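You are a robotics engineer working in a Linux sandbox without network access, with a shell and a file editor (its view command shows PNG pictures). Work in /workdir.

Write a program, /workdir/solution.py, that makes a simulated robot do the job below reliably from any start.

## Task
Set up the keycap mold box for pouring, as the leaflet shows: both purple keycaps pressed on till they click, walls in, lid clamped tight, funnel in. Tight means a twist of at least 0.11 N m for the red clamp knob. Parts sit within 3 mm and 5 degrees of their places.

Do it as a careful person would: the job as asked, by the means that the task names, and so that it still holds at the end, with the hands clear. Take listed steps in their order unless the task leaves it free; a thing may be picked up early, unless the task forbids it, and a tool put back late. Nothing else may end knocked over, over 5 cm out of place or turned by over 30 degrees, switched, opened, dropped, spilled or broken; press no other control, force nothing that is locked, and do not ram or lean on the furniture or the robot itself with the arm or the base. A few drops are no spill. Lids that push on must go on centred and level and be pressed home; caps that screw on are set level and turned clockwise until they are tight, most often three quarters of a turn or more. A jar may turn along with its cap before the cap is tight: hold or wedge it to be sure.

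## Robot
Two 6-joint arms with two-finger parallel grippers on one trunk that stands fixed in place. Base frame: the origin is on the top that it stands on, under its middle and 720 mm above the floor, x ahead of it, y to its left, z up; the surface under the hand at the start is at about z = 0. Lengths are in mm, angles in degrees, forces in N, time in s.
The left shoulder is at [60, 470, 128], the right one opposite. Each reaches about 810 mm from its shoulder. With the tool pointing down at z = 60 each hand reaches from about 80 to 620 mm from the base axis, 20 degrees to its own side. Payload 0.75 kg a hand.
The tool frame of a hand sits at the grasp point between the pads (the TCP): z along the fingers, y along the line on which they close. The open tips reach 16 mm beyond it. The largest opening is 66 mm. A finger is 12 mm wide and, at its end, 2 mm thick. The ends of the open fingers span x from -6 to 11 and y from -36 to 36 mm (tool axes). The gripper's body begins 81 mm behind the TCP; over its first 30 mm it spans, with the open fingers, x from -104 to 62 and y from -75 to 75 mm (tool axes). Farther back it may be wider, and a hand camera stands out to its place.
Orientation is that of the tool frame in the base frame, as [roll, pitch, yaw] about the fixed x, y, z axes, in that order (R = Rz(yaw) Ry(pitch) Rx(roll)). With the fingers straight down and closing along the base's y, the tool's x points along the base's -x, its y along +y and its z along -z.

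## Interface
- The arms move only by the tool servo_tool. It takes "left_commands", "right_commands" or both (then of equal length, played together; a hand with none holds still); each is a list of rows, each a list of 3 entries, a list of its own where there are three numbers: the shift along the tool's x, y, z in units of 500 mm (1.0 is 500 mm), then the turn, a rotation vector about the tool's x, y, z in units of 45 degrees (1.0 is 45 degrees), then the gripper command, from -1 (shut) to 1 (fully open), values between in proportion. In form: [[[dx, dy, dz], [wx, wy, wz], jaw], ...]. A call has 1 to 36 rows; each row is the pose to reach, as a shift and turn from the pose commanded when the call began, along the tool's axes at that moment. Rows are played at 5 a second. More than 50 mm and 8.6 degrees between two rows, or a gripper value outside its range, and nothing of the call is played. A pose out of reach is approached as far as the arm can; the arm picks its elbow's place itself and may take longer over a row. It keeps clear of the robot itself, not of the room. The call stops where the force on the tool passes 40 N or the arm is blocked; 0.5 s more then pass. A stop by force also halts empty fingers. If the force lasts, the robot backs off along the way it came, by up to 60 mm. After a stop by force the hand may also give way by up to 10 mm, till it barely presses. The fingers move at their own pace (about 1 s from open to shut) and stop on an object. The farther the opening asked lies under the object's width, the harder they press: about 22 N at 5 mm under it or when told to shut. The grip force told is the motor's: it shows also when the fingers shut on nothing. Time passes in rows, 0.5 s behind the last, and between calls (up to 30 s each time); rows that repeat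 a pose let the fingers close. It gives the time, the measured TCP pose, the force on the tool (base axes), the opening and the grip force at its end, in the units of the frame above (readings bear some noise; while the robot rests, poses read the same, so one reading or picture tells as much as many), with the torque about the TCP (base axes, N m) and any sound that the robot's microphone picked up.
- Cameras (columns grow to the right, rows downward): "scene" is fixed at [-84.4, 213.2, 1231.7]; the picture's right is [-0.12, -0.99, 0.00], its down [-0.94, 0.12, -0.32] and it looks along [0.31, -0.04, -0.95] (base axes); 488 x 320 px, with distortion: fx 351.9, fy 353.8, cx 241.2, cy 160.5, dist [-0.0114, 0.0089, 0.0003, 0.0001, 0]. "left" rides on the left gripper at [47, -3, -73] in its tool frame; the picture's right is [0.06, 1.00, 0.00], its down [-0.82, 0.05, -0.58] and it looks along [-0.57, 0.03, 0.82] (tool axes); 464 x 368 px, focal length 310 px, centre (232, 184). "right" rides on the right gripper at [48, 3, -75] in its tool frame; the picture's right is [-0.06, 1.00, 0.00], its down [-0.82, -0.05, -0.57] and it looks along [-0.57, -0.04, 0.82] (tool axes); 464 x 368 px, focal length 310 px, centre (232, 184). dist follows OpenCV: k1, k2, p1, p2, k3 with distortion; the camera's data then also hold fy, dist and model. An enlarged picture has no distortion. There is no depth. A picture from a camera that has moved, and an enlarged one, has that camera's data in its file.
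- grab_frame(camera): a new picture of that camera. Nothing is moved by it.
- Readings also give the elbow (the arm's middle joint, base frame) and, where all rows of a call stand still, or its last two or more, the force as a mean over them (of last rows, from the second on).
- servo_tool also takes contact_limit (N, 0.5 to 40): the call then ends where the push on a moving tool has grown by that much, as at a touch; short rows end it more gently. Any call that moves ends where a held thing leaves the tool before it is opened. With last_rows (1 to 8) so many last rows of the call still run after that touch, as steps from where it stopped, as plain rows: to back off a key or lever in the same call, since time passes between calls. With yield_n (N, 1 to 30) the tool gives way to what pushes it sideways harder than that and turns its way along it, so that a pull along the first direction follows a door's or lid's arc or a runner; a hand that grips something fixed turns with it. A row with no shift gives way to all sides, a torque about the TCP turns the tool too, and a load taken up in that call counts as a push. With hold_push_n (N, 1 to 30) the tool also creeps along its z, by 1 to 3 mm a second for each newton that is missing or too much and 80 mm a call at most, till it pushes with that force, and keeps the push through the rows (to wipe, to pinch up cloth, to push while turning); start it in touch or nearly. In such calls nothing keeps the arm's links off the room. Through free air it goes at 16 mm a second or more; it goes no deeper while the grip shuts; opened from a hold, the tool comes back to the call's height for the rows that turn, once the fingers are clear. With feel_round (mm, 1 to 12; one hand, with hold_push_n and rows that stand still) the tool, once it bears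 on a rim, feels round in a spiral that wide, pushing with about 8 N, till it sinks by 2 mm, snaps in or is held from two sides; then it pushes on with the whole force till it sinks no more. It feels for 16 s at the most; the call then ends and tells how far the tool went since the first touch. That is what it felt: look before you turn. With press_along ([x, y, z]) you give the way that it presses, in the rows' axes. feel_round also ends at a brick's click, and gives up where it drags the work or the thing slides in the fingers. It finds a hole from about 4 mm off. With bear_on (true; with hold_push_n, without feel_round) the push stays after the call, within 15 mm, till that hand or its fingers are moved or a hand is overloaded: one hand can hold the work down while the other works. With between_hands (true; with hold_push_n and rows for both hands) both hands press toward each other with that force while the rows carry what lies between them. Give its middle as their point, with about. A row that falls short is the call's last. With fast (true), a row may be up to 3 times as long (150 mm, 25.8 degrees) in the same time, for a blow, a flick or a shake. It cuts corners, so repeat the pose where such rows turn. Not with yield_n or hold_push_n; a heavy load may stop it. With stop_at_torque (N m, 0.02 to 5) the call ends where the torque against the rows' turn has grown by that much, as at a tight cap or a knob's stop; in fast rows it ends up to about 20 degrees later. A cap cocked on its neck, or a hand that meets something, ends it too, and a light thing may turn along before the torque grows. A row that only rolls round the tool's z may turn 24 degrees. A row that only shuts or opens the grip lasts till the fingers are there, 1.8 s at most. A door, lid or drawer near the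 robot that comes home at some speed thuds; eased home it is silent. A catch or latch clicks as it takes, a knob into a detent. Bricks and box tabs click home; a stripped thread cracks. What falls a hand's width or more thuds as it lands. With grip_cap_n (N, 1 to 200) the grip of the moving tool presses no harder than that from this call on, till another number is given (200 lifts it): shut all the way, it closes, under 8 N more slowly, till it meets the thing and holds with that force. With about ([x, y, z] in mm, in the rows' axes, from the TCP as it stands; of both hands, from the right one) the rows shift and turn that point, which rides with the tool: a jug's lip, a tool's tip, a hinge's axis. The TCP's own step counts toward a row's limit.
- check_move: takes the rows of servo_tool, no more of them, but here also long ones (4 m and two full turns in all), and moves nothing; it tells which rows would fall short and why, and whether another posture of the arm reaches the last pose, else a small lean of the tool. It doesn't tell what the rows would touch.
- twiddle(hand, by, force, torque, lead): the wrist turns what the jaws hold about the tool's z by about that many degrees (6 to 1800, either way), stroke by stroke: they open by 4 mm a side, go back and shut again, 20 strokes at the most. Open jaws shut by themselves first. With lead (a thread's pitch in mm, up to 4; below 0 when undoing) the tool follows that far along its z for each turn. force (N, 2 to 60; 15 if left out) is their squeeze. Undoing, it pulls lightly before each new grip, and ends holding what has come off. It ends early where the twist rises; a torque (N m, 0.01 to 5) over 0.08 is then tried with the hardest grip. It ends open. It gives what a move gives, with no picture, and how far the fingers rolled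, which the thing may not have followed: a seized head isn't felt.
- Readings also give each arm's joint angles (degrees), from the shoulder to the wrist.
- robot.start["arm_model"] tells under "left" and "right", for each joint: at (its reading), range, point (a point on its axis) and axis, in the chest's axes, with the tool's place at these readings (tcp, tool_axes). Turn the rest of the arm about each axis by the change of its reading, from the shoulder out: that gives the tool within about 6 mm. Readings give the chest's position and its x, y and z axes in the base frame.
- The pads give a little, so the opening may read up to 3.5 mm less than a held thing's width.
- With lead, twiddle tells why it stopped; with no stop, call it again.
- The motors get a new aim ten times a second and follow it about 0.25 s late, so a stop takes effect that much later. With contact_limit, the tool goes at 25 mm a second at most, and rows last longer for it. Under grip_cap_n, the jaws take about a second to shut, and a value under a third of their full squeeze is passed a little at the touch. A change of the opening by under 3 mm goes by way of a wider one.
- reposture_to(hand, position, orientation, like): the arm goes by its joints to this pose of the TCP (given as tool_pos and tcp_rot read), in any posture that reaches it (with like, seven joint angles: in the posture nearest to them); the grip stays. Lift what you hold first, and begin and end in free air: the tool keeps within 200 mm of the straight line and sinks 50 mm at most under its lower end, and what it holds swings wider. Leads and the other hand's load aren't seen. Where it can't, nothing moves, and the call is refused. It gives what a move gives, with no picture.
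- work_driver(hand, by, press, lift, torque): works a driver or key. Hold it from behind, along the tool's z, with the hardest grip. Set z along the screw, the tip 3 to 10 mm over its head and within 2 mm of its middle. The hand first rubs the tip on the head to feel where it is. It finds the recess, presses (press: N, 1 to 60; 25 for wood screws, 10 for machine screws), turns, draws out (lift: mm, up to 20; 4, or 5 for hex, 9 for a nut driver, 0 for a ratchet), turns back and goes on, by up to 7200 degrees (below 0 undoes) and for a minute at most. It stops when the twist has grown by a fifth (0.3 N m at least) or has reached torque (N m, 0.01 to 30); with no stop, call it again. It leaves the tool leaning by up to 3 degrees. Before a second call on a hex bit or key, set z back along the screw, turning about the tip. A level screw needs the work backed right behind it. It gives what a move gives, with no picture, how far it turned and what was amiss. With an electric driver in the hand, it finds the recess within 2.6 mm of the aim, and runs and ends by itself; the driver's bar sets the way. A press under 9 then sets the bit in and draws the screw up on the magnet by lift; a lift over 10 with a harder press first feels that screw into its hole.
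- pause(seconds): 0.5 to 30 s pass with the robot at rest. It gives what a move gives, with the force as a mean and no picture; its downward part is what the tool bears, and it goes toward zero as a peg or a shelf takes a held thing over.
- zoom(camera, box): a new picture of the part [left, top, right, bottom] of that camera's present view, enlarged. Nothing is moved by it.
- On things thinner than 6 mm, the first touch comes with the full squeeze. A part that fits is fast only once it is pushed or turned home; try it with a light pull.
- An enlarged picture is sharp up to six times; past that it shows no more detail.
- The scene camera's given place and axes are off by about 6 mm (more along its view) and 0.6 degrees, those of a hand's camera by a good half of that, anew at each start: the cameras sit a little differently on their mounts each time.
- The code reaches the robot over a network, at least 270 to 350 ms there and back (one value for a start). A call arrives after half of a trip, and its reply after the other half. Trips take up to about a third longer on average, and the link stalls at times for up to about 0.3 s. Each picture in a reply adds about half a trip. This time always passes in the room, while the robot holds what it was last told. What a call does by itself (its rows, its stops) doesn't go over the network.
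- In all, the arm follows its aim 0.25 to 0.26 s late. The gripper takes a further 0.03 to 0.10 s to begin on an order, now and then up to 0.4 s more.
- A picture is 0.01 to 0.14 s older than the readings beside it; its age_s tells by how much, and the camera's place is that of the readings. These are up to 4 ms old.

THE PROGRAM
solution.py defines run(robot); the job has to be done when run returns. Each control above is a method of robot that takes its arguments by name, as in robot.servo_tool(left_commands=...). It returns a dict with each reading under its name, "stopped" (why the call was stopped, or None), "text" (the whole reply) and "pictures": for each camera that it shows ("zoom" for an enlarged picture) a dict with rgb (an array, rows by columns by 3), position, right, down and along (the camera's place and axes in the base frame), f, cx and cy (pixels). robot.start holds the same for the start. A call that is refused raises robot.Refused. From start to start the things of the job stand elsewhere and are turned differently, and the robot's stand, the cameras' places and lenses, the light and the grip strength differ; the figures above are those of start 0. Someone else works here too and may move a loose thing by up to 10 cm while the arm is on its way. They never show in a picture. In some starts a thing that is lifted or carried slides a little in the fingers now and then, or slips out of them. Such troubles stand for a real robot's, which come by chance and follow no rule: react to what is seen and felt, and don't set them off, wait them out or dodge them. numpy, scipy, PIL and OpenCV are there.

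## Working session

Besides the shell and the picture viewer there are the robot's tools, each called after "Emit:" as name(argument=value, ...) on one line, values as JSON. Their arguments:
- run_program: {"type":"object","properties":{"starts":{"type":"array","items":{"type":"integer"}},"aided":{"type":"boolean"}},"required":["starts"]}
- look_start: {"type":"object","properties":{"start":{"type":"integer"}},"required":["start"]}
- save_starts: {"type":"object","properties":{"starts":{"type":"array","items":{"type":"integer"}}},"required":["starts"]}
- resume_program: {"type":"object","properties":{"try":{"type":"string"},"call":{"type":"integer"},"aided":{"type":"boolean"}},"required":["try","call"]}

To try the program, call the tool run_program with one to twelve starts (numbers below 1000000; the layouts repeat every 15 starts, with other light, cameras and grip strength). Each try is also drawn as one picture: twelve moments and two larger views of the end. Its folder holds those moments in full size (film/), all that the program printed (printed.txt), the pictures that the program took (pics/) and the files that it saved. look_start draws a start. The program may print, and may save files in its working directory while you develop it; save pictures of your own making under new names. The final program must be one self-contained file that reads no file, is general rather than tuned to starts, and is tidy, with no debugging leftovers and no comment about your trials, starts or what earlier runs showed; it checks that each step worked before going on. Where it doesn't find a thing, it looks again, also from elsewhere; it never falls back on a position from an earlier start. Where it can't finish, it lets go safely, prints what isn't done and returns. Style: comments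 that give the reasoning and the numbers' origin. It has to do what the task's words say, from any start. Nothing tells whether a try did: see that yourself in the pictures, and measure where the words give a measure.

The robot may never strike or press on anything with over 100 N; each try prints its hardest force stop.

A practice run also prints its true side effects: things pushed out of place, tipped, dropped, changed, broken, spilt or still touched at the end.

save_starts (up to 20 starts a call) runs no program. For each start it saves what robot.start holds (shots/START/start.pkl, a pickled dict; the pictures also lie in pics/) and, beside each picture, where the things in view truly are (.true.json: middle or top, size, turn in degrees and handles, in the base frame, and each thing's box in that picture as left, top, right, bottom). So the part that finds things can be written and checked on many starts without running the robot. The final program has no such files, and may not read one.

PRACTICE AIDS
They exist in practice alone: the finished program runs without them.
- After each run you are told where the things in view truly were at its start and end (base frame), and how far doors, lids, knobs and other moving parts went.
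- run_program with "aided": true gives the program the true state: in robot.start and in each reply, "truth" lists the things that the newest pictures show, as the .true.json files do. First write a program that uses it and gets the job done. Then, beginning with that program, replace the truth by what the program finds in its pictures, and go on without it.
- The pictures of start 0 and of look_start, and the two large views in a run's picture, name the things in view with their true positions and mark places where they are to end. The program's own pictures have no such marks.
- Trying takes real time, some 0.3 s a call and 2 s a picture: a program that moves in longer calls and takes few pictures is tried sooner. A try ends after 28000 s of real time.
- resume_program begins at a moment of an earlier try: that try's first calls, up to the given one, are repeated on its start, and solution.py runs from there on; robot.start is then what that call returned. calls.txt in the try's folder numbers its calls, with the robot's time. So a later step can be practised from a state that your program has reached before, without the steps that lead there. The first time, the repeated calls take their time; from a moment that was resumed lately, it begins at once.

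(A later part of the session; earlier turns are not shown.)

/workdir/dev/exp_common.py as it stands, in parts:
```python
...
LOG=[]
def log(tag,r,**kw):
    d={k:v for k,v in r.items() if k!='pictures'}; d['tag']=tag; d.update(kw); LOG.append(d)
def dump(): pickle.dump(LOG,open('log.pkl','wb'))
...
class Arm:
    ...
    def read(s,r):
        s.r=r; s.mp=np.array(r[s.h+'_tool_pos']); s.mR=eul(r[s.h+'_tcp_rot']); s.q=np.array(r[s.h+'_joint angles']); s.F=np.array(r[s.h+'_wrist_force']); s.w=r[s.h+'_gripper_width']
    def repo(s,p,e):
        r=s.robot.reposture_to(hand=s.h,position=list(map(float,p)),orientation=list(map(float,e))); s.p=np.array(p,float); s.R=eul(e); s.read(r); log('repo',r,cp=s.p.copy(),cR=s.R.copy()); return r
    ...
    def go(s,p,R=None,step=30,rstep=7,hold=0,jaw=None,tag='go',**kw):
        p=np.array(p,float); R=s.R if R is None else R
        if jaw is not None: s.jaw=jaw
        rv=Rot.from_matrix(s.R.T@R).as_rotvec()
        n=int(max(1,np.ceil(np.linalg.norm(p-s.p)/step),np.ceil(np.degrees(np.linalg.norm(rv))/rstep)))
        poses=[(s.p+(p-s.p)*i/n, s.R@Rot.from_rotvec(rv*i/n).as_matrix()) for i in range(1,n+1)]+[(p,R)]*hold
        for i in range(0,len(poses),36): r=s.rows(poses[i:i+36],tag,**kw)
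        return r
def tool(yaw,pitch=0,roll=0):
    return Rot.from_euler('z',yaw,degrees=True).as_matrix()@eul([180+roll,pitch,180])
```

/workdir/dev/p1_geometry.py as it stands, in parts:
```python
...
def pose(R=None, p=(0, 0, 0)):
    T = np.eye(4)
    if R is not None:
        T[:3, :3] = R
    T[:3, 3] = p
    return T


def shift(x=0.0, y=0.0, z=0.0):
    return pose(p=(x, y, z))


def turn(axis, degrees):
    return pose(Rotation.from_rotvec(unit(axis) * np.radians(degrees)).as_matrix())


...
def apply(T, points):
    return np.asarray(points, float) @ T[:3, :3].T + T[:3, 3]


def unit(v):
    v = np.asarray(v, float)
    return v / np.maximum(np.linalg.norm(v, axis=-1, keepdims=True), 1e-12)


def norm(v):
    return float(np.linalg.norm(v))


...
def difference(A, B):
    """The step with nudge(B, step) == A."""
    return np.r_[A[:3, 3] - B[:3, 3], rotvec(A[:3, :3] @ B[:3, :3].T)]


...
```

View /workdir/pics/fb4.png

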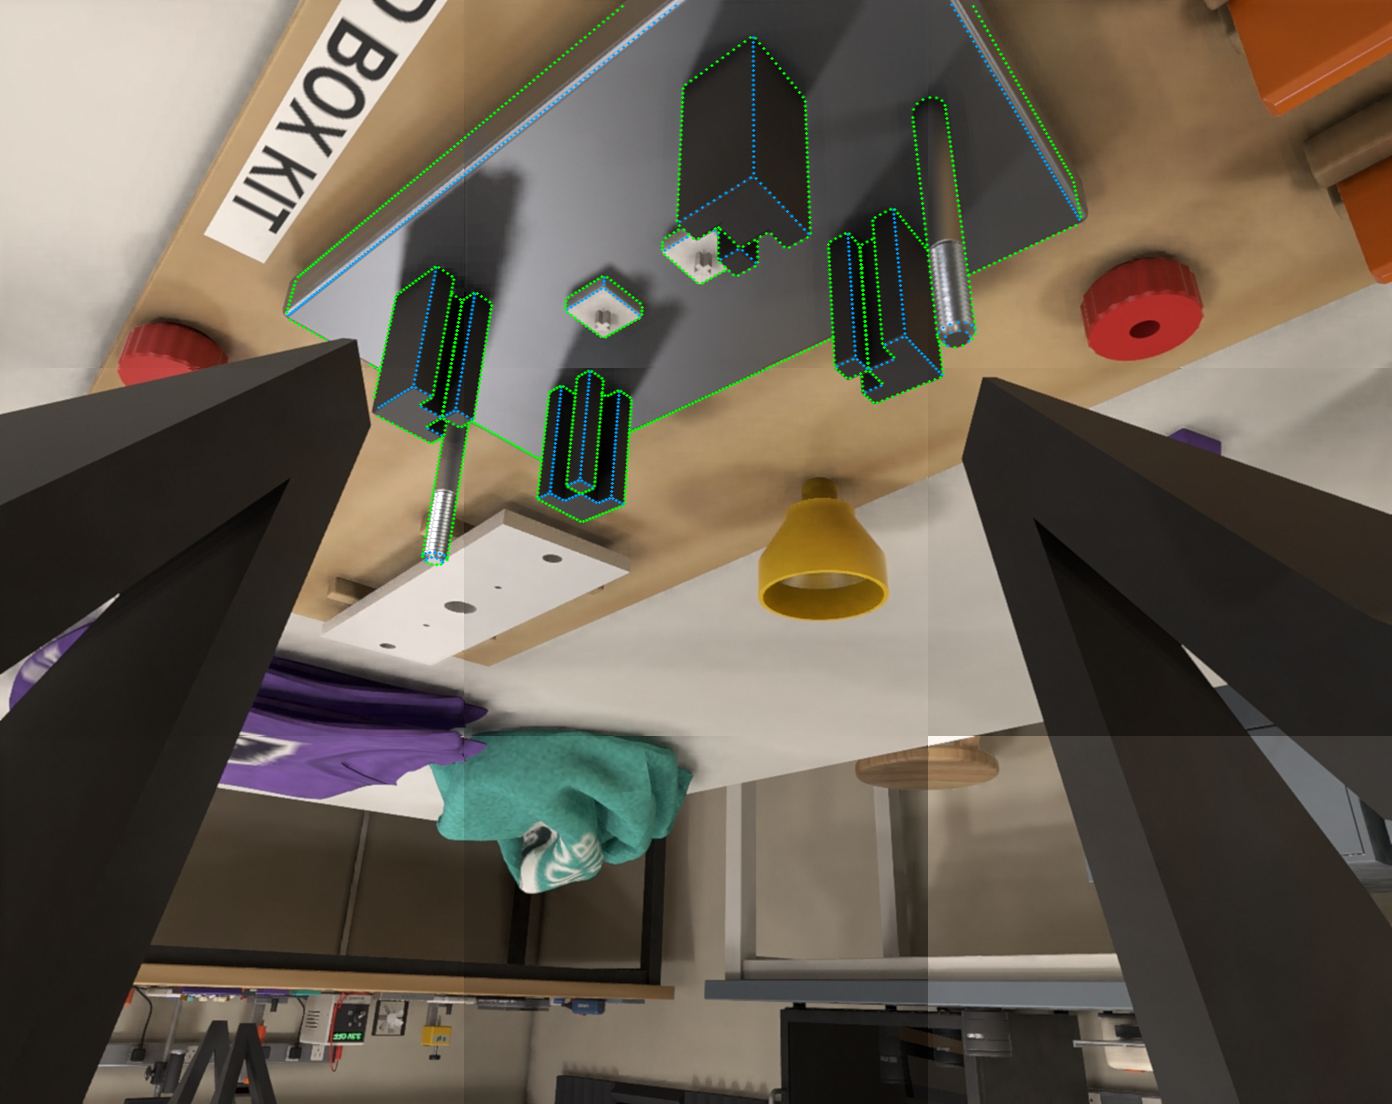

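```bash
cd /workdir; cat > dev/exp2.py <<'E'
def run(robot):
    t=time.time()
    log('start',robot.start)
    A=Arm(robot,'left')
    A.repo([240,150,150],[180,0,180])
    for k in range(3): log('pause',robot.pause(seconds=1),cp=A.p.copy(),cR=A.R.copy())
    P=A.p.copy(); R=A.R.copy()
    for ax in range(3):
        for d in list(range(1,9))+list(range(7,-9,-1))+list(range(-7,1)):
            A.go(P+np.eye(3)[ax]*d*1.0,R,tag=f'ax{ax}')
    for ax in range(3):
        for d in list(range(1,6))+list(range(4,-6,-1))+list(range(-4,1)):
            A.go(P,Rot.from_rotvec(np.eye(3)[ax]*np.radians(d*0.5)).as_matrix()@R,tag=f'rot{ax}')
    rng=np.random.default_rng(0)
    for k in range(30):
        p=np.array([rng.uniform(150,350),rng.uniform(50,400),rng.uniform(110,200)])
        R=tool(rng.uniform(-120,60),rng.uniform(-25,25),rng.uniform(-15,15))
        A.go(p,R,tag='big'); log('pause',robot.pause(seconds=1),cp=A.p.copy(),cR=A.R.copy())
    dump(); print(time.time()-t); print(A.r['text'])
E
cat dev/exp_common.py dev/exp2.py > solution.py
```

```text
(no output)
```

Emit:
run_program(starts=[1])

```text
start 1: the program ran to its end; ended at 319 s after 220 calls; force stops 0; side effects: none; picture: runs/006_start1/film.png
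truly, at the start (base frame, mm): mold box base middle [243.0, 150.0, 40.0], turned 82.0 degrees; long mold wall middle [332.0, 374.0, 24.0], turned -90.0 degrees; short mold wall middle [332.0, 282.0, 24.0], turned -90.0 degrees; long mold wall middle [277.0, 374.0, 24.0], turned -90.0 degrees; short mold wall middle [277.0, 282.0, 24.0], turned -90.0 degrees; white mold lid middle [312.0, -58.0, 18.0], turned -90.0 degrees; yellow pouring funnel middle [359.0, 99.0, 28.0], turned -73.0 degrees; purple master keycap middle [360.0, 344.0, 15.0], turned 130.0 degrees; red clamp knob middle [176.0, 26.0, 14.0], turned -153.0 degrees; purple master keycap middle [433.0, 190.0, 8.0], turned -163.0 degrees; red clamp knob middle [340.0, 217.0, 14.0], turned -128.0 degrees; folded purple t-shirt middle [321.0, -331.0, 31.0], turned -89.0 degrees; folded purple t-shirt middle [314.0, -326.0, 10.0], turned -91.0 degrees; teal t-shirt middle [556.0, -339.0, 28.0]; leaflet middle [523.0, 465.0, 133.0], turned -89.0 degrees; orange t-shirt middle [308.0, 619.0, 28.0]
truly, at the end (base frame, mm): mold box base middle [243.0, 150.0, 40.0], turned 82.0 degrees; long mold wall middle [332.0, 374.0, 24.0], turned -90.0 degrees; short mold wall middle [332.0, 282.0, 24.0], turned -90.0 degrees; long mold wall middle [277.0, 374.0, 24.0], turned -90.0 degrees; short mold wall middle [277.0, 282.0, 24.0], turned -90.0 degrees; white mold lid middle [312.0, -58.0, 18.0], turned -90.0 degrees; yellow pouring funnel middle [359.0, 99.0, 28.0], turned -73.0 degrees; purple master keycap middle [360.0, 344.0, 15.0], turned 130.0 degrees; red clamp knob middle [176.0, 26.0, 14.0], turned -153.0 degrees; purple master keycap middle [433.0, 190.0, 8.0], turned -163.0 degrees; red clamp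 knob middle [340.0, 217.0, 14.0], turned -128.0 degrees; folded purple t-shirt middle [321.0, -331.0, 31.0], turned -89.0 degrees; leaflet middle [523.0, 465.0, 133.0], turned -89.0 degrees; folded purple t-shirt middle [314.0, -326.0, 10.0], turned -91.0 degrees; mold box kit board middle [272.0, 144.0, 11.0], turned -90.0 degrees; teal t-shirt middle [556.0, -339.0, 28.0]
334.98841166496277
time: 316.7
left_tool_pos: [326.3, 333.7, 163.8]
left_tcp_rot: [-174.0, 20.8, -127.6]
left_wrist_force: [5.4, -4.8, 2.8]
left_torque: [0.07, 0.22, 0.11]
left_gripper_width: 66.2
left_grip_force: 0.0
left_joint angles: [40.9, -13.9, 0.0, 120.2, -22.4, 70.0, 99.2]
left_elbow: [46.0, 477.8, 433.0]
right_tool_pos: [395.2, -470.0, 203.1]
right_tcp_rot: [-179.8, -0.7, -180.0]
right_wrist_force: [-0.3, -0.4, 0.0]
right_torque: [-0.01, 0.0, -0.03]
right_gripper_width: 66.0
right_grip_force: 0.1
right_joint angles: [0.1, -3.9, 0.0, 99.3, -0.2, 85.3, 0.1]
right_elbow: [98.0, -468.5, 429.7]
left joints allow a turn about the tool's z of: [270.0, -70.0]
chest position: [0.0, 0.0, 127.9]
chest axes: [[1.0, 0.0, 0.0], [0.0, 1.0, 0.0], [0.0, 0.0, 1.0]]
```

```bash
cd /workdir; cat > dev/kin0.py <<'E'
for f in 'p0_head p1_geometry tools'.split(): exec(open(f'/workdir/dev/{f}.py').read())
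np.set_printoptions(precision=2,suppress=True,linewidth=200)
J6=[0,1,3,4,5,6]
class Kin:
    def __init__(s,m,chest):
        s.at=np.array(m['at'])[J6]; s.pt=np.array(m['point'])[J6]+chest; s.ax=unit(np.array(m['axis'])[J6])
        s.T0=pose(Rotation.from_matrix(np.array(m['tool_axes']).T).as_matrix(),np.array(m['tcp'])+chest)
    def fk(s,q,jac=False):
        M=np.eye(4); ax=[];pt=[]
        for i in range(6):
            ax.append(M[:3,:3]@s.ax[i]); pt.append(apply(M,s.pt[i]))
            M=M@shift(*s.pt[i])@turn(s.ax[i],q[i]-s.at[i])@shift(*-s.pt[i])
        T=M@s.T0
        if jac:
            ax=np.array(ax); return T,np.radians(np.c_[np.cross(ax,T[:3,3]-np.array(pt)),ax].T),np.array(pt),ax
        return T
    def ik(s,T,q):
        q=np.array(q,float)
        for i in range(20):
            A,J=s.fk(q,True)[:2]; d=np.linalg.solve(J,difference(T,A)); q+=d
            if norm(d)<1e-6: break
        return q
def mpose(r,h): return pose(Rotation.from_euler('xyz',r[h+'_tcp_rot'],degrees=True).as_matrix(),r[h+'_tool_pos'])
E
cat > dev/a2.py <<'E'
exec(open('/workdir/dev/kin0.py').read())
L=pickle.load(open('/workdir/runs/006_start1/log.pkl','rb'))
K=Kin(L[0]['arm_model']['left'],np.array(L[0]['chest position']))
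print(list(L[5].keys()))
for r in L[1:]:
    T=mpose(r,'left'); q=np.array(r['left_joint angles'])[J6]; qm=K.ik(T,q); C=pose(r['cR'],r['cp']); qc=K.ik(C,q)
    J=K.fk(qm,True)[1]*57.3; tau=J[:3].T@np.array(r['left_wrist_force'])/1000+J[3:].T@np.array(r['left_torque'])
    if r['tag'] in('ax0','ax2','rot2','big','pause','repo'):
      print(r['tag'],r['time'],r['cp'],difference(T,C)[:3],'qc-qm',qc-qm,'tau',tau, np.abs(qm-q).max().round(2))
E
python3 dev/a2.py
```

```text
['stopped', 'text', 'time', 'left_tool_pos', 'left_tcp_rot', 'left_wrist_force', 'left_torque', 'left_gripper_width', 'left_grip_force', 'left_joint angles', 'left_elbow', 'right_tool_pos', 'right_tcp_rot', 'right_wrist_force', 'right_torque', 'right_gripper_width', 'right_grip_force', 'right_joint angles', 'right_elbow', "left joints allow a turn about the tool's z of", 'chest position', 'chest axes', 'tag', 'cp', 'cR']
repo 1.7 [240. 150. 150.] [-2.8  4.8 -6. ] qc-qm [ 0.1  -0.08 -1.09 -0.21 -0.09  0.26] tau [ 0.18  0.65  3.06  0.21  1.94 -0.01] 0.06
pause 3.5 [240. 150. 150.] [-2.3  4.3 -5.8] qc-qm [ 0.13 -0.2  -0.91 -0.21 -0.16  0.19] tau [-0.34  0.66  2.89 -0.09  1.79 -0.  ] 0.1
pause 5.3 [240. 150. 150.] [-2.   4.1 -5.4] qc-qm [ 0.13 -0.15 -0.89 -0.17 -0.09  0.18] tau [-0.    0.73  2.61  0.13  1.52  0.06] 0.03
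pause 7.2 [240. 150. 150.] [-1.9  3.8 -5.2] qc-qm [ 0.12 -0.19 -0.79 -0.17 -0.15  0.27] tau [-0.03  0.5   2.44  0.06  1.55 -0.  ] 0.13
ax0 8.2 [241. 150. 150.] [-2.8  3.7 -5.1] qc-qm [ 0.02 -0.07 -0.93 -0.22 -0.05  0.18] tau [0.12 0.06 1.64 0.14 1.31 0.01] 0.15
ax0 9.2 [242. 150. 150.] [-3.4  3.8 -5.2] qc-qm [-0.05 -0.01 -1.03 -0.22 -0.01  0.01] tau [-0.07  0.43  2.37  0.06  1.51  0.04] 0.06
ax0 10.3 [243. 150. 150.] [-4.   3.3 -5.8] qc-qm [-0.2  -0.11 -1.01 -0.17 -0.01 -0.15] tau [ 0.19  1.32  3.4   0.16  1.69 -0.  ] 0.06
ax0 11.3 [244. 150. 150.] [-3.6  3.5 -5.7] qc-qm [-0.1  -0.06 -1.06 -0.22  0.07 -0.04] tau [0.21 0.52 2.76 0.22 1.57 0.04] 0.05
ax0 12.3 [245. 150. 150.] [-4.2  3.1 -6.2] qc-qm [-0.24 -0.15 -1.05 -0.16  0.06 -0.19] tau [0.22 0.69 2.9  0.18 1.68 0.04] 0.06
ax0 13.4 [246. 150. 150.] [-3.3  2.5 -5.5] qc-qm [-0.16 -0.14 -0.91 -0.17  0.15 -0.11] tau [-0.25  0.47  2.87 -0.    1.67  0.08] 0.05
ax0 14.4 [247. 150. 150.] [-3.5  2.5 -5.2] qc-qm [-0.18 -0.11 -0.89 -0.17  0.09 -0.14] tau [0.18 0.55 2.96 0.14 1.54 0.02] 0.06
ax0 15.5 [248. 150. 150.] [-3.1  2.2 -5.8] qc-qm [-0.15 -0.22 -0.87 -0.17  0.18 -0.11] tau [-0.32  0.75  3.   -0.07  1.52  0.06] 0.04
ax0 16.5 [247. 150. 150.] [-1.8  1.9 -5.4] qc-qm [-0.   -0.37 -0.6  -0.17  0.06  0.04] tau [-0.1   0.81  3.03 -0.01  1.42  0.03] 0.09
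ax0 17.5 [246. 150. 150.] [-0.8  1.8 -5.4] qc-qm [ 0.12 -0.48 -0.46 -0.17  0.03  0.17] tau [ 0.01 -0.51  0.01  0.04  0.31 -0.01] 0.1
ax0 18.6 [245. 150. 150.] [ 0.   1.7 -5.3] qc-qm [ 0.22 -0.56 -0.34 -0.17 -0.01  0.27] tau [-0.16 -0.27 -0.37 -0.03 -0.03 -0.01] 0.11
ax0 19.6 [244. 150. 150.] [-0.3  1.2 -5.1] qc-qm [ 0.14 -0.6  -0.25 -0.17 -0.06  0.19] tau [ 0.17 -0.42 -1.3   0.17 -0.57 -0.  ] 0.14
ax0 20.6 [243. 150. 150.] [ 0.3  0.8 -5.6] qc-qm [ 0.19 -0.74 -0.17 -0.18  0.    0.24] tau [-0.3  -0.67 -1.89 -0.12 -0.76  0.01] 0.09
ax0 21.7 [242. 150. 150.] [ 0.3  0.8 -5.7] qc-qm [ 0.2  -0.75 -0.18 -0.18  0.02  0.24] tau [ 0.09 -0.23 -1.34  0.08 -0.79  0.02] 0.05
ax0 22.7 [241. 150. 150.] [ 0.8  0.6 -5.8] qc-qm [ 0.25 -0.83 -0.1  -0.18  0.02  0.3 ] tau [ 0.16 -0.06 -1.6   0.15 -1.   -0.  ] 0.07
ax0 23.8 [240. 150. 150.] [ 0.4  0.  -6. ] qc-qm [ 0.12 -0.95  0.02 -0.13 -0.06  0.16] tau [-0.63 -0.57 -2.71 -0.27 -1.46 -0.02] 0.04
ax0 24.8 [239. 150. 150.] [ 1.1  0.7 -6.8] qc-qm [ 0.29 -1.03 -0.04 -0.17 -0.06  0.34] tau [-0.14 -0.54 -2.72  0.02 -1.44  0.02] 0.14
ax0 25.8 [238. 150. 150.] [ 0.4  0.4 -7.1] qc-qm [ 0.15 -1.08 -0.04 -0.13 -0.09  0.09] tau [-0.32 -0.17 -2.62 -0.14 -1.58 -0.01] 0.05
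ax0 26.9 [237. 150. 150.] [ 0.8  0.9 -7.8] qc-qm [ 0.27 -1.16 -0.08 -0.17 -0.11  0.22] tau [-0.16 -0.25 -2.55 -0.02 -1.45  0.03] 0.04
ax0 27.9 [236. 150. 150.] [ 0.8  0.6 -7.9] qc-qm [ 0.25 -1.21 -0.03 -0.17 -0.1   0.2 ] tau [-0.24 -0.02 -2.58 -0.09 -1.6  -0.  ] 0.08
ax0 28.9 [235. 150. 150.] [ 0.6  0.2 -8. ] qc-qm [ 0.19 -1.26  0.01 -0.18 -0.09  0.15] tau [ 0.03 -0.11 -2.67  0.06 -1.59 -0.02] 0.04
ax0 29.9 [234. 150. 150.] [ 0.8 -0.2 -8. ] qc-qm [ 0.19 -1.34  0.11 -0.18 -0.11  0.15] tau [-0.24 -0.12 -2.85 -0.1  -1.69 -0.01] 0.05
ax0 31.0 [233. 150. 150.] [ 1.2  0.  -8.2] qc-qm [ 0.24 -1.41  0.15 -0.13 -0.18  0.28] tau [-0.08 -0.14 -2.98  0.01 -1.92  0.01] 0.1
ax0 32.0 [232. 150. 150.] [ 0.6  0.5 -8.2] qc-qm [ 0.19 -1.28 -0.02 -0.14 -0.14  0.24] tau [-0.4   0.17 -2.77 -0.16 -1.86  0.01] 0.06
ax0 33.0 [233. 150. 150.] [-0.5  0.6 -8.2] qc-qm [ 0.05 -1.17 -0.15 -0.14 -0.11  0.09] tau [-0.04  0.01 -2.47  0.05 -1.6   0.02] 0.08
ax0 34.1 [234. 150. 150.] [-1.5  0.7 -8.2] qc-qm [-0.08 -1.07 -0.28 -0.14 -0.08 -0.04] tau [ 0.09  0.1  -1.43  0.08 -1.    0.02] 0.04
ax0 35.1 [235. 150. 150.] [-1.9  1.  -8.1] qc-qm [-0.12 -0.98 -0.37 -0.13 -0.08 -0.07] tau [ 0.26  0.28 -0.89  0.19 -0.53  0.03] 0.05
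ax0 36.1 [236. 150. 150.] [-2.6  1.2 -8.2] qc-qm [-0.2  -0.89 -0.5  -0.13 -0.04 -0.16] tau [-0.09  0.48  0.22 -0.03  0.04  0.02] 0.04
ax0 37.2 [237. 150. 150.] [-2.5  1.7 -8.1] qc-qm [-0.15 -0.82 -0.58 -0.13 -0.04 -0.11] tau [ 0.19  0.41  0.8   0.13  0.41 -0.  ] 0.06
ax0 38.2 [238. 150. 150.] [-2.2  2.2 -8. ] qc-qm [-0.07 -0.76 -0.63 -0.12 -0.05 -0.03] tau [0.45 0.44 0.94 0.28 0.49 0.02] 0.08
ax0 39.2 [239. 150. 150.] [-2.7  2.3 -7.7] qc-qm [-0.15 -0.6  -0.78 -0.08  0.07 -0.12] tau [0.21 1.   2.42 0.16 1.07 0.03] 0.03
ax0 40.3 [240. 150. 150.] [-2.9  2.7 -7.6] qc-qm [-0.15 -0.51 -0.87 -0.08  0.07 -0.12] tau [-0.36  1.4   2.48 -0.14  0.85 -0.  ] 0.06
ax2 74.3 [240. 150. 151.] [-1.  -0.4 -9.6] qc-qm [-0.15 -1.32 -0.23 -0.03  0.16 -0.14] tau [-0.19 -0.08 -2.41 -0.12 -1.61  0.  ] 0.08
ax2 75.3 [240. 150. 152.] [ -1.   -0.3 -10.6] qc-qm [-0.15 -1.35 -0.39 -0.03  0.35 -0.13] tau [ 0.06  0.29 -2.09  0.08 -1.74  0.02] 0.04
ax2 76.4 [240. 150. 153.] [ -1.4   0.1 -11.3] qc-qm [-0.15 -1.36 -0.51 -0.07  0.35 -0.12] tau [-0.2   0.68 -1.3  -0.09 -1.53  0.01] 0.09
ax2 77.4 [240. 150. 154.] [ -1.4   0.6 -12.1] qc-qm [-0.12 -1.46 -0.55 -0.05  0.26 -0.09] tau [-0.11  0.91 -0.35 -0.07 -1.   -0.  ] 0.12
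ax2 78.5 [240. 150. 155.] [ -1.8   1.4 -13. ] qc-qm [-0.09 -1.43 -0.77 -0.09  0.31 -0.05] tau [ 0.09  1.31 -0.03  0.1  -0.97  0.02] 0.08
ax2 79.5 [240. 150. 156.] [ -1.6   1.3 -12.9] qc-qm [-0.09 -1.36 -0.83 -0.05  0.44 -0.07] tau [-0.12  1.02 -0.49 -0.03 -1.14  0.01] 0.07
ax2 80.5 [240. 150. 157.] [ -1.9   1.8 -13.6] qc-qm [-0.07 -1.37 -0.96 -0.09  0.45 -0.04] tau [-0.18  1.97  1.16 -0.09 -0.52  0.02] 0.03
ax2 81.5 [240. 150. 158.] [ -2.3   2.4 -14. ] qc-qm [-0.11 -1.31 -1.12 -0.04  0.46 -0.08] tau [ 0.22  1.99  1.31  0.16 -0.47  0.02] 0.08
ax2 82.5 [240. 150. 157.] [ -2.2   2.2 -12.7] qc-qm [-0.11 -1.29 -0.89 -0.04  0.21 -0.08] tau [-0.36  1.68  0.97 -0.2  -0.4  -0.01] 0.07
ax2 83.6 [240. 150. 156.] [ -2.    2.1 -11.4] qc-qm [-0.06 -1.21 -0.73 -0.09  0.06 -0.03] tau [ 0.1   1.12  0.59  0.07 -0.2   0.01] 0.04
ax2 84.6 [240. 150. 155.] [ -1.9   1.8 -10.2] qc-qm [-0.12 -1.18 -0.53 -0.   -0.12 -0.11] tau [-0.14  0.7  -0.21 -0.06 -0.28  0.01] 0.08
ax2 85.6 [240. 150. 154.] [-1.7  1.3 -9.1] qc-qm [-0.12 -1.09 -0.43 -0.01 -0.1  -0.11] tau [ 0.24  0.31 -1.    0.14 -0.65 -0.  ] 0.08
ax2 86.6 [240. 150. 153.] [-1.3  0.8 -8. ] qc-qm [-0.06 -1.04 -0.26 -0.11 -0.13 -0.02] tau [ 0.31 -0.06 -2.14  0.17 -1.18  0.03] 0.07
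ax2 87.7 [240. 150. 152.] [-0.9  0.6 -7.2] qc-qm [-0.04 -0.99 -0.17 -0.07 -0.14 -0.01] tau [ 0.33 -0.59 -2.39  0.16 -1.07 -0.01] 0.04
ax2 88.7 [240. 150. 151.] [-0.6  0.2 -6.3] qc-qm [-0.05 -0.95 -0.04 -0.03 -0.17 -0.03] tau [ 0.17 -0.37 -2.25  0.09 -1.06  0.  ] 0.07
ax2 89.8 [240. 150. 150.] [-0.5 -0.2 -5.4] qc-qm [-0.06 -0.84 -0.   -0.05 -0.1  -0.04] tau [ 0.21 -0.75 -2.16  0.12 -0.85  0.02] 0.02
ax2 90.8 [240. 150. 149.] [-0.6 -0.1 -4.6] qc-qm [-0.07 -0.78  0.08 -0.05 -0.24 -0.05] tau [ 0.1  -0.75 -2.03  0.07 -0.76  0.04] 0.06
ax2 91.8 [240. 150. 148.] [-0.3 -0.5 -3.8] qc-qm [-0.03 -0.78  0.23 -0.1  -0.31 -0.  ] tau [-0.22 -0.82 -2.2  -0.14 -0.81  0.02] 0.05
ax2 92.8 [240. 150. 147.] [-0.6  0.2 -3.8] qc-qm [-0.04 -0.7   0.13 -0.05 -0.38 -0.03] tau [-0.32 -0.5  -2.12 -0.13 -0.91  0.03] 0.07
ax2 93.9 [240. 150. 146.] [-0.5  0.  -3.2] qc-qm [-0.02 -0.65  0.19 -0.1  -0.4   0.01] tau [-0.31 -1.   -2.58 -0.14 -1.   -0.02] 0.06
ax2 94.9 [240. 150. 145.] [-0.7  0.4 -3.9] qc-qm [-0.01 -0.61  0.   -0.1  -0.25  0.01] tau [-0.29 -0.77 -2.23 -0.16 -0.83  0.01] 0.07
ax2 95.9 [240. 150. 144.] [-0.4 -0.1 -3.2] qc-qm [-0.01 -0.54  0.05 -0.11 -0.14  0.02] tau [-0.05 -1.09 -2.   -0.   -0.5   0.02] 0.07
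ax2 96.9 [240. 150. 143.] [-0.1 -0.3 -2.4] qc-qm [-0.   -0.47  0.12 -0.07 -0.15  0.02] tau [ 0.16 -0.92 -1.38  0.09 -0.19  0.02] 0.08
ax2 98.0 [240. 150. 142.] [-0.6  0.3 -3.3] qc-qm [-0.   -0.47 -0.06 -0.11 -0.1   0.03] tau [-0.15 -0.82 -1.66 -0.08 -0.42  0.03] 0.08
ax2 99.0 [240. 150. 143.] [-0.6  0.4 -4.5] qc-qm [ 0.01 -0.51 -0.24 -0.11  0.12  0.04] tau [-0.03 -0.62 -0.94 -0.01 -0.26  0.03] 0.09
ax2 100.0 [240. 150. 144.] [-0.6  0.5 -5.6] qc-qm [-0.01 -0.61 -0.34 -0.06  0.23  0.  ] tau [ 0.03 -0.35 -0.28  0.05 -0.14  0.03] 0.07
ax2 101.0 [240. 150. 145.] [-1.2  1.3 -6.5] qc-qm [-0.04 -0.62 -0.51 -0.05  0.18 -0.02] tau [-0.15  0.52  0.95 -0.07  0.11  0.02] 0.07
ax2 102.1 [240. 150. 146.] [-1.2  1.3 -7.4] qc-qm [-0.04 -0.66 -0.63 -0.05  0.35 -0.02] tau [ 0.04  0.42  0.92  0.04  0.15 -0.  ] 0.09
ax2 103.1 [240. 150. 147.] [-1.5  2.3 -8.4] qc-qm [-0.01 -0.67 -0.83 -0.03  0.33  0.  ] tau [-0.5   0.86  1.68 -0.28  0.48  0.01] 0.1
ax2 104.1 [240. 150. 148.] [-1.5  2.3 -9.2] qc-qm [-0.01 -0.7  -0.94 -0.03  0.47  0.  ] tau [-0.19  0.98  1.69 -0.12  0.36  0.  ] 0.1
ax2 105.2 [240. 150. 149.] [ -1.7   2.7 -10. ] qc-qm [-0.01 -0.8  -0.98 -0.02  0.39  0.  ] tau [ 0.09  1.17  1.04  0.11 -0.17  0.03] 0.04
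ax2 106.2 [240. 150. 150.] [-1.6  2.8 -9.9] qc-qm [ 0.03 -0.87 -0.87 -0.06  0.21  0.05] tau [0.16 1.42 1.99 0.09 0.34 0.01] 0.09
rot2 149.3 [240. 150. 150.] [-1.7  2.5 -9.3] qc-qm [-0.17 -0.7  -0.96  0.24  0.42  0.27] tau [ 0.38  1.33  2.06  0.15  0.52 -0.04] 0.1
rot2 150.3 [240. 150. 150.] [-2.   2.6 -8.3] qc-qm [-0.05 -0.7  -0.77 -0.04  0.08  0.17] tau [ 0.27  0.5   0.34  0.    0.13 -0.04] 0.08
rot2 151.4 [240. 150. 150.] [-2.   2.5 -8.2] qc-qm [-0.11 -0.68 -0.77  0.05  0.11  0.59] tau [ 0.17  0.32  0.14 -0.07  0.09 -0.06] 0.08
rot2 152.5 [240. 150. 150.] [-1.5  2.7 -7.2] qc-qm [-0.02 -0.64 -0.62  0.03 -0.08  0.58] tau [ 0.28  0.95  2.89  0.09  1.18 -0.04] 0.1
rot2 153.6 [240. 150. 150.] [-1.4  2.6 -7. ] qc-qm [ 0.   -0.65 -0.57  0.02 -0.12  0.3 ] tau [-0.08  0.78  2.06 -0.08  0.78 -0.01] 0.1
rot2 154.6 [240. 150. 150.] [-1.3  2.5 -6.8] qc-qm [ 0.03 -0.61 -0.58 -0.03 -0.06 -0.15] tau [-0.38  0.75  2.24 -0.23  0.93 -0.02] 0.13
rot2 155.6 [240. 150. 150.] [-1.2  2.3 -6.7] qc-qm [ 0.03 -0.65 -0.51 -0.02 -0.09 -0.26] tau [ 0.15  0.43  2.02  0.    0.97 -0.03] 0.09
rot2 156.7 [240. 150. 150.] [-1.1  1.8 -6.7] qc-qm [-0.01 -0.73 -0.4  -0.01 -0.12 -0.1 ] tau [-0.15  0.8   2.15 -0.13  0.88 -0.03] 0.07
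rot2 157.7 [240. 150. 150.] [-1.   1.7 -6.5] qc-qm [-0.01 -0.75 -0.34  0.01 -0.16 -0.  ] tau [ 0.25  0.49  2.08  0.06  0.97 -0.01] 0.07
rot2 158.8 [240. 150. 150.] [-1.   1.6 -6.4] qc-qm [ 0.01 -0.7  -0.38 -0.04 -0.08 -0.28] tau [-0.13  0.47  1.29 -0.11  0.66 -0.01] 0.08
rot2 159.8 [240. 150. 150.] [-0.9  1.5 -6.3] qc-qm [ 0.01 -0.72 -0.33 -0.03 -0.11 -0.18] tau [-0.07  0.02  0.18 -0.06  0.2   0.01] 0.05
rot2 160.8 [240. 150. 150.] [-0.9  1.5 -6.3] qc-qm [ 0.   -0.72 -0.33 -0.02 -0.11 -0.19] tau [-0.2   0.25  0.01 -0.19 -0.05 -0.03] 0.05
rot2 161.8 [240. 150. 150.] [-0.9  1.5 -6.3] qc-qm [-0.   -0.72 -0.33 -0.01 -0.11 -0.39] tau [-0.19 -0.34 -0.26 -0.09  0.09 -0.01] 0.06
rot2 162.8 [240. 150. 150.] [-0.9  1.4 -6.3] qc-qm [-0.02 -0.74 -0.31  0.   -0.11 -0.21] tau [-0.35  0.24  0.06 -0.23 -0.23  0.  ] 0.07
rot2 163.8 [240. 150. 150.] [-0.9  1.4 -6.2] qc-qm [-0.02 -0.73 -0.3   0.01 -0.13 -0.32] tau [ 0.37  0.53  0.39  0.18 -0.13  0.01] 0.09
rot2 164.9 [240. 150. 150.] [-0.7  1.6 -6.2] qc-qm [ 0.02 -0.72 -0.32  0.01 -0.13  0.22] tau [ 0.1   0.5   0.49  0.07 -0.04  0.02] 0.08
rot2 165.9 [240. 150. 150.] [-0.7  1.6 -6.2] qc-qm [ 0.03 -0.72 -0.32  0.   -0.13  0.23] tau [-0.05 -0.09 -0.49 -0.08 -0.23 -0.02] 0.07
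rot2 166.9 [240. 150. 150.] [-0.7  1.5 -6.2] qc-qm [ 0.02 -0.74 -0.3  -0.   -0.13  0.43] tau [ 0.35 -0.11 -0.01  0.18  0.12 -0.01] 0.06
rot2 168.0 [240. 150. 150.] [-0.7  1.5 -6.2] qc-qm [ 0.03 -0.74 -0.3  -0.02 -0.13  0.34] tau [-0.06  0.18  0.05 -0.12  0.02 -0.03] 0.05
rot2 169.0 [240. 150. 150.] [-0.7  1.5 -6.2] qc-qm [ 0.03 -0.74 -0.3  -0.03 -0.13  0.35] tau [ 0.25  0.3   0.1   0.03  0.   -0.06] 0.08
big 173.6 [277.39 144.43 113.69] [-3.29  3.37 -4.99] qc-qm [-0.13 -0.03 -1.    0.22  0.19 -0.27] tau [ 0.54  0.86  3.08 -0.35  1.53  0.02] 0.05
pause 175.5 [277.39 144.43 113.69] [-2.99  3.07 -4.99] qc-qm [-0.16 -0.1  -0.88  0.29  0.16 -0.05] tau [ 0.83  0.27  2.34 -0.12  1.43 -0.01] 0.08
big 181.3 [271.33 305.32 158.93] [-2.33  1.58 -4.23] qc-qm [-0.11 -0.26 -0.72 -0.05  0.15  0.45] tau [-0.33  0.38  2.74  0.17  1.1  -0.03] 0.07
pause 183.2 [271.33 305.32 158.93] [-2.13  1.48 -3.93] qc-qm [-0.08 -0.29 -0.62 -0.07  0.07  0.4 ] tau [-0.1   0.59  2.4   0.27  0.71 -0.01] 0.05
big 188.2 [321.48  61.75 175.67] [-3.08  2.45 -8.37] qc-qm [-0.29 -0.04 -1.36  0.4   0.54 -0.24] tau [ 0.69  0.93  3.45 -0.14  2.    0.01] 0.08
pause 190.1 [321.48  61.75 175.67] [-2.38  1.75 -8.17] qc-qm [-0.23 -0.27 -0.99  0.32  0.32 -0.19] tau [ 0.34  1.23  3.36 -0.28  1.81 -0.03] 0.06
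big 192.3 [209.94 197.94 112.55] [-0.54  1.16 -5.05] qc-qm [ 0.05 -1.02  0.1   0.02 -0.44 -0.42] tau [-0.25 -0.06 -2.65  0.26 -1.43  0.06] 0.09
pause 194.1 [209.94 197.94 112.55] [-1.14  2.06 -5.75] qc-qm [ 0.05 -0.88 -0.2   0.01 -0.28 -0.39] tau [-0.56 -0.08 -2.64  0.07 -1.47  0.04] 0.12
big 199.6 [273.08 184.29 199.75] [-2.68  2.11 -5.45] qc-qm [-0.05  0.   -1.02 -0.27  0.27  0.65] tau [-0.29  0.44  2.96  0.22  1.53 -0.  ] 0.09
pause 201.4 [273.08 184.29 199.75] [-2.28  1.71 -5.25] qc-qm [-0.02 -0.09 -0.87 -0.27  0.22  0.68] tau [-0.09  0.57  2.59  0.25  1.19 -0.  ] 0.11
big 203.6 [287.69 186.12 122.16] [ 0.11  0.48 -0.96] qc-qm [-0.06 -0.08 -0.1   0.22  0.05 -0.07] tau [ 0.21 -1.33 -1.37 -0.06  0.04 -0.  ] 0.08
pause 205.5 [287.69 186.12 122.16] [ 0.11  0.18 -1.76] qc-qm [-0.08 -0.17 -0.14  0.22  0.18 -0.11] tau [ 0.33 -0.92 -0.98  0.01  0.05 -0.03] 0.05
big 208.3 [247.17 361.32 194.06] [ 0.93 -1.82 -2.36] qc-qm [-0.34 -0.76  0.08  0.08  0.15 -0.45] tau [ 0.06 -0.21 -2.11 -0.14 -1.52  0.01] 0.1
pause 210.1 [247.17 361.32 194.06] [ 0.03 -1.12 -2.56] qc-qm [-0.34 -0.59 -0.07  0.11  0.05 -0.35] tau [ 0.1  -0.17 -2.26 -0.08 -1.68  0.02] 0.03
big 214.0 [268.86 168.27 145.25] [-2.66  5.63 -6.45] qc-qm [ 0.14 -0.16 -1.    0.32 -0.31  0.07] tau [ 0.43  0.82  3.12 -0.34  1.92 -0.05] 0.1
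pause 215.8 [268.86 168.27 145.25] [-2.26  4.93 -6.15] qc-qm [ 0.11 -0.27 -0.8   0.33 -0.36 -0.08] tau [ 0.34  0.15  2.43 -0.31  1.76 -0.05] 0.13
big 220.2 [166.8  341.43 180.84] [ 1.7  -0.83 -0.14] qc-qm [ 0.75 -0.59  0.22 -0.35  0.21  0.81] tau [ 0.29 -0.5  -1.99  0.06 -1.21 -0.02] 0.19
pause 222.1 [166.8  341.43 180.84] [ 1.3  -0.03 -1.24] qc-qm [ 0.67 -0.45 -0.01 -0.25  0.18  0.61] tau [ 0.33 -0.52 -2.4   0.09 -1.33 -0.01] 0.08
big 225.9 [217.22 102.6  150.53] [ 0.18  3.8  -5.43] qc-qm [ 0.05 -0.11 -0.97  0.49  0.26  0.56] tau [ 0.81  0.64  2.89 -0.06  1.5   0.  ] 0.05
pause 227.7 [217.22 102.6  150.53] [ 0.28  2.9  -5.23] qc-qm [ 0.05 -0.27 -0.69  0.39  0.14  0.55] tau [ 0.77  0.66  2.75 -0.07  1.39  0.01] 0.05
big 229.8 [230.91 119.48 118.17] [ -0.31   1.52 -11.17] qc-qm [-0.05 -1.54 -0.13  0.26 -0.08 -0.33] tau [-0.17  0.35 -2.9   0.09 -2.   -0.03] 0.12
pause 231.6 [230.91 119.48 118.17] [ -0.11   1.42 -10.87] qc-qm [ 0.03 -1.4  -0.27  0.12  0.14 -0.01] tau [-0.16  0.63 -1.53 -0.06 -1.54 -0.02] 0.06
big 235.0 [189.9  379.74 142.86] [ 1.4  -2.04 -2.16] qc-qm [-0.4  -0.74  0.05 -0.07  0.55 -0.3 ] tau [-0.18 -0.42 -2.55  0.31 -1.62 -0.02] 0.05
pause 236.8 [189.9  379.74 142.86] [ 0.7  -1.14 -2.36] qc-qm [-0.22 -0.61 -0.09 -0.05  0.44 -0.12] tau [-0.05 -0.3  -2.12  0.37 -1.41 -0.  ] 0.06
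big 239.5 [238.08 384.11 154.99] [-5.78  1.39 -5.29] qc-qm [-0.24 -0.19 -0.93  0.37 -0.39  0.05] tau [ 0.35  0.66  2.06 -0.2   1.01  0.02] 0.1
pause 241.3 [238.08 384.11 154.99] [-4.78  1.19 -4.49] qc-qm [-0.27 -0.23 -0.72  0.39 -0.37 -0.08] tau [ 0.04  0.54  1.5  -0.41  0.75 -0.02] 0.06
big 243.6 [339.79 211.02 178.2 ] [-4.69  3.88 -7.1 ] qc-qm [-0.    0.31 -1.74  0.03  0.51  0.3 ] tau [-0.08  0.65  3.   -0.19  1.51  0.03] 0.12
pause 245.4 [339.79 211.02 178.2 ] [-3.69  3.08 -6.6 ] qc-qm [-0.06  0.09 -1.35  0.14  0.34  0.2 ] tau [0.38 0.73 2.99 0.06 1.48 0.03] 0.07
big 248.6 [232.93 307.07 174.  ] [ 2.17  0.53 -3.6 ] qc-qm [ 0.24 -1.08  0.17  0.15 -0.03  0.66] tau [-0.44 -0.05 -2.32  0.14 -1.63 -0.05] 0.08
pause 250.4 [232.93 307.07 174.  ] [ 1.67  0.73 -4.  ] qc-qm [ 0.21 -1.06  0.08  0.18 -0.05  0.65] tau [-0.3  -0.22 -2.14  0.2  -1.37 -0.03] 0.06
big 252.7 [335.48 388.77 111.32] [-2.28 -1.97 -1.22] qc-qm [-0.49  0.01 -0.13 -0.27 -0.24 -0.5 ] tau [-0.01 -0.8  -1.11 -0.04 -0.1   0.05] 0.06
pause 254.5 [335.48 388.77 111.32] [-1.78 -1.17 -1.92] qc-qm [-0.4  -0.09 -0.25  0.06 -0.01 -0.58] tau [ 0.18 -1.08 -1.39  0.05 -0.14  0.09] 0.07
big 256.5 [179.75 390.42 190.09] [ 0.05  2.78 -5.09] qc-qm [ 0.6  -0.48 -0.8   0.22  0.3   0.52] tau [ 0.06  0.55  0.99 -0.01 -0.43  0.01] 0.07
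pause 258.4 [179.75 390.42 190.09] [-1.15  2.68 -4.39] qc-qm [ 0.52 -0.33 -0.75  0.05  0.02  0.58] tau [-0.07  0.37  0.66 -0.21 -0.55 -0.03] 0.13
big 260.8 [310.38 373.24 133.95] [-6.08  1.96 -5.05] qc-qm [-0.18  0.17 -1.21  0.43  0.09 -0.1 ] tau [ 0.31  0.47  2.68 -0.27  1.72 -0.02] 0.07
pause 262.6 [310.38 373.24 133.95] [-5.28  1.46 -5.15] qc-qm [-0.15  0.06 -1.13  0.3   0.2  -0.11] tau [ 0.47  0.52  2.85 -0.2   1.78  0.  ] 0.09
big 266.3 [158.1  306.2  165.29] [-0.7   0.3  -1.69] qc-qm [ 0.09 -0.36 -0.04 -0.23 -0.21 -0.37] tau [-0.18 -0.31 -1.91 -0.02 -0.69  0.05] 0.08
pause 268.1 [158.1  306.2  165.29] [-0.6   0.7  -2.09] qc-qm [ 0.11 -0.39 -0.08 -0.16 -0.26 -0.04] tau [-0.2  -0.34 -1.83 -0.05 -0.74  0.06] 0.11
big 270.2 [301.59 229.47 193.62] [-2.39  2.43 -7.12] qc-qm [-0.08 -0.24 -0.9   0.28  0.08  0.15] tau [ 0.14  1.05  3.16 -0.42  1.33 -0.08] 0.09
pause 272.1 [301.59 229.47 193.62] [-2.19  2.23 -6.72] qc-qm [-0.13 -0.26 -0.81  0.37  0.06 -0.14] tau [ 0.34  0.62  2.6  -0.23  1.24 -0.07] 0.12
big 275.8 [218.86 200.6  196.95] [-1.06  2.5  -5.65] qc-qm [-0.01 -0.09 -1.1   0.13  0.5   0.01] tau [ 0.2   0.13  2.47  0.08  1.19 -0.03] 0.06
pause 277.6 [218.86 200.6  196.95] [-1.36  2.1  -5.35] qc-qm [-0.12 -0.06 -1.05  0.17  0.51 -0.11] tau [-0.12  0.35  2.25 -0.09  0.94 -0.  ] 0.09
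big 280.1 [327.62 129.05 121.21] [-3.82  5.65 -7.21] qc-qm [-0.04 -0.02 -1.35  0.28 -0.01 -0.21] tau [-0.02  0.82  3.36 -0.17  2.2  -0.02] 0.09
pause 281.9 [327.62 129.05 121.21] [-3.42  4.85 -7.01] qc-qm [-0.05 -0.11 -1.18  0.24  0.   -0.21] tau [0.34 0.71 3.25 0.   2.19 0.01] 0.07
big 283.6 [311.94 246.17 135.96] [-0.54 -1.07 -7.96] qc-qm [-0.21 -1.38  0.02  0.01  0.02  0.25] tau [-0.22 -0.34 -2.81 -0.04 -1.4  -0.05] 0.07
pause 285.4 [311.94 246.17 135.96] [-0.74 -0.77 -8.06] qc-qm [-0.21 -1.37  0.01  0.06 -0.06  0.11] tau [-0.12  0.21 -2.32 -0.04 -1.36 -0.05] 0.03
big 287.5 [341.82 179.29 159.74] [-2.52  3.31 -7.04] qc-qm [ 0.19  0.04 -1.3  -0.4   0.64  0.14] tau [-1.13  0.64  2.86  0.16  1.5   0.05] 0.11
pause 289.3 [341.82 179.29 159.74] [-1.82  2.91 -6.24] qc-qm [ 0.2  -0.1  -0.97 -0.35  0.39  0.2 ] tau [-0.9   0.24  2.61  0.18  1.48  0.02] 0.11
big 291.7 [231.3  368.49 113.88] [ 1.8  -0.89 -2.78] qc-qm [-0.56 -0.89  0.08  0.52  0.65 -0.32] tau [-0.33 -0.35 -2.24 -0.09 -1.59 -0.04] 0.07
pause 293.6 [231.3  368.49 113.88] [ 0.9  -0.79 -3.48] qc-qm [-0.48 -0.86 -0.1   0.34  0.64 -0.17] tau [-0.06 -0.34 -2.3   0.18 -1.63 -0.  ] 0.09
big 295.8 [151.99 177.77 117.08] [-1.79  4.03 -5.18] qc-qm [-0.12  0.04 -1.1   0.2   0.52 -0.39] tau [ 0.43  0.64  2.83 -0.3   1.2  -0.04] 0.08
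pause 297.6 [151.99 177.77 117.08] [-1.99  2.93 -4.78] qc-qm [-0.22 -0.05 -0.92  0.15  0.52 -0.39] tau [ 0.12  0.45  2.35 -0.38  1.03 -0.04] 0.06
big 301.6 [338.76  94.39 187.83] [-3.06  0.51 -6.73] qc-qm [-0.28 -0.31 -0.82  0.01  0.07 -0.38] tau [-0.36  1.23  3.44  0.16  2.08  0.03] 0.04
pause 303.5 [338.76  94.39 187.83] [-2.56  0.21 -6.23] qc-qm [-0.28 -0.37 -0.64  0.07  0.02 -0.36] tau [ 0.14  0.93  3.2   0.32  2.06 -0.01] 0.06
big 306.5 [247.77 391.76 179.81] [ 1.83 -1.16 -3.11] qc-qm [-0.15 -0.78  0.02  0.05  0.41 -0.01] tau [ 0.01 -0.02 -2.46 -0.01 -1.75  0.01] 0.09
pause 308.4 [247.77 391.76 179.81] [ 0.93 -0.16 -3.31] qc-qm [ 0.07 -0.65 -0.17 -0.01  0.33  0.3 ] tau [ 0.19 -0.08 -2.46  0.14 -1.67 -0.01] 0.06
big 312.8 [326.26 228.75 140.99] [-3.96  4.15 -4.99] qc-qm [ 0.13 -0.17 -0.93  0.07 -0.36  0.46] tau [ 0.16  0.41  2.62 -0.28  1.81  0.02] 0.06
pause 314.7 [326.26 228.75 140.99] [-3.56  3.75 -4.59] qc-qm [ 0.18 -0.15 -0.86 -0.05 -0.31  0.34] tau [ 0.17  0.18  2.22 -0.29  1.63 -0.04] 0.15
big 316.7 [326.02 334.32 170.11] [ 0.28 -0.62 -6.31] qc-qm [ 0.3  -1.3   0.2  -0.62 -0.18  0.14] tau [ 0.43 -0.34 -2.59 -0.2  -1.23  0.03] 0.09
pause 318.5 [326.02 334.32 170.11] [-0.22  0.48 -6.41] qc-qm [ 0.28 -1.1  -0.06 -0.41 -0.13  0.14] tau [ 0.17  0.11 -2.21 -0.3  -1.18  0.03] 0.06
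```

```bash
cd /workdir; cat > dev/exp3.py <<'E'
def run(robot):
    t=time.time()
    log('start',robot.start)
    tr=[a for a in robot.start['truth'] if a['name']=='mold box base'] if isinstance(robot.start['truth'],list) else None
    print(type(robot.start['truth']), str(robot.start['truth'])[:300])
    B=np.array(tr[0]['centre'],float); B[2]=25
    rng=np.random.default_rng(1)
    def snap(A,tag,box=None):
        r=robot.zoom(camera=A.h,box=box) if box else robot.grab_frame(camera=A.h)
        p=r['pictures']['zoom' if box else A.h]
        LOG.append(dict(tag=tag,hand=A.h,pic=p,reading={k:v for k,v in A.r.items() if k not in('pictures','truth','text')},cp=A.p.copy(),cR=A.R.copy()))
    for h,home,y0 in (('left',[280,300,220],-70),('right',[300,-350,220],70)):
        A=Arm(robot,h); A.repo(home,[180,0,180]); n=0
        for jaw in (1,0.3,-0.3,-0.85):
            A.go(A.p,jaw=jaw,hold=4); snap(A,'finger'); snap(A,'fingerz',[100,80,364,289])
        A.go(A.p,jaw=1)
        while n<22:
            R=tool(y0+rng.uniform(-100,100),rng.uniform(-25,25),rng.uniform(-12,12)); d=rng.uniform(170,260)
            dirn=R@np.array([-.57,.03,.82])+0.25*R@np.array([.82,-.05,.58]); dirn/=np.linalg.norm(dirn)
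            p=B-dirn*d-R@np.array([47,-3,-73.])
            if p[2]<115 or p[0]<130 or np.hypot(p[0]-60,abs(p[1]-(470 if h=='left' else -470)))>560: continue
            W=p-200*R[:,2]-[60,470 if h=='left' else -470,128]
            if np.linalg.norm(W)>585: continue
            try:
                A.repo(p+[0,0,25],Rot.from_matrix(R).as_euler('xyz',degrees=True)); A.go(p+rng.normal(0,5,3),hold=5)
            except robot.Refused as e:
                print('ref',e); n+=0.3; continue
            n+=1; snap(A,'view')
        P=A.p.copy()
        for d in ([3,0,0],[6,0,0],[3,0,0],[0,0,0],[-3,0,0],[0,0,0],[0,4,0],[0,0,0],[0,-4,0],[0,0,0],[0,0,10],[0,0,15],[0,0,5],[0,0,0]):
            A.go(P+d,hold=4); snap(A,'small',[77,0,387,246])
        A.repo(A.p+[0,0,30],Rot.from_matrix(A.R).as_euler('xyz',degrees=True))
        A.repo([250,400 if h=='left' else -400,250],[180,0,180])
    dump(); print(time.time()-t)
E
cat dev/exp_common.py dev/exp3.py > solution.py
```

```text
(no output)
```

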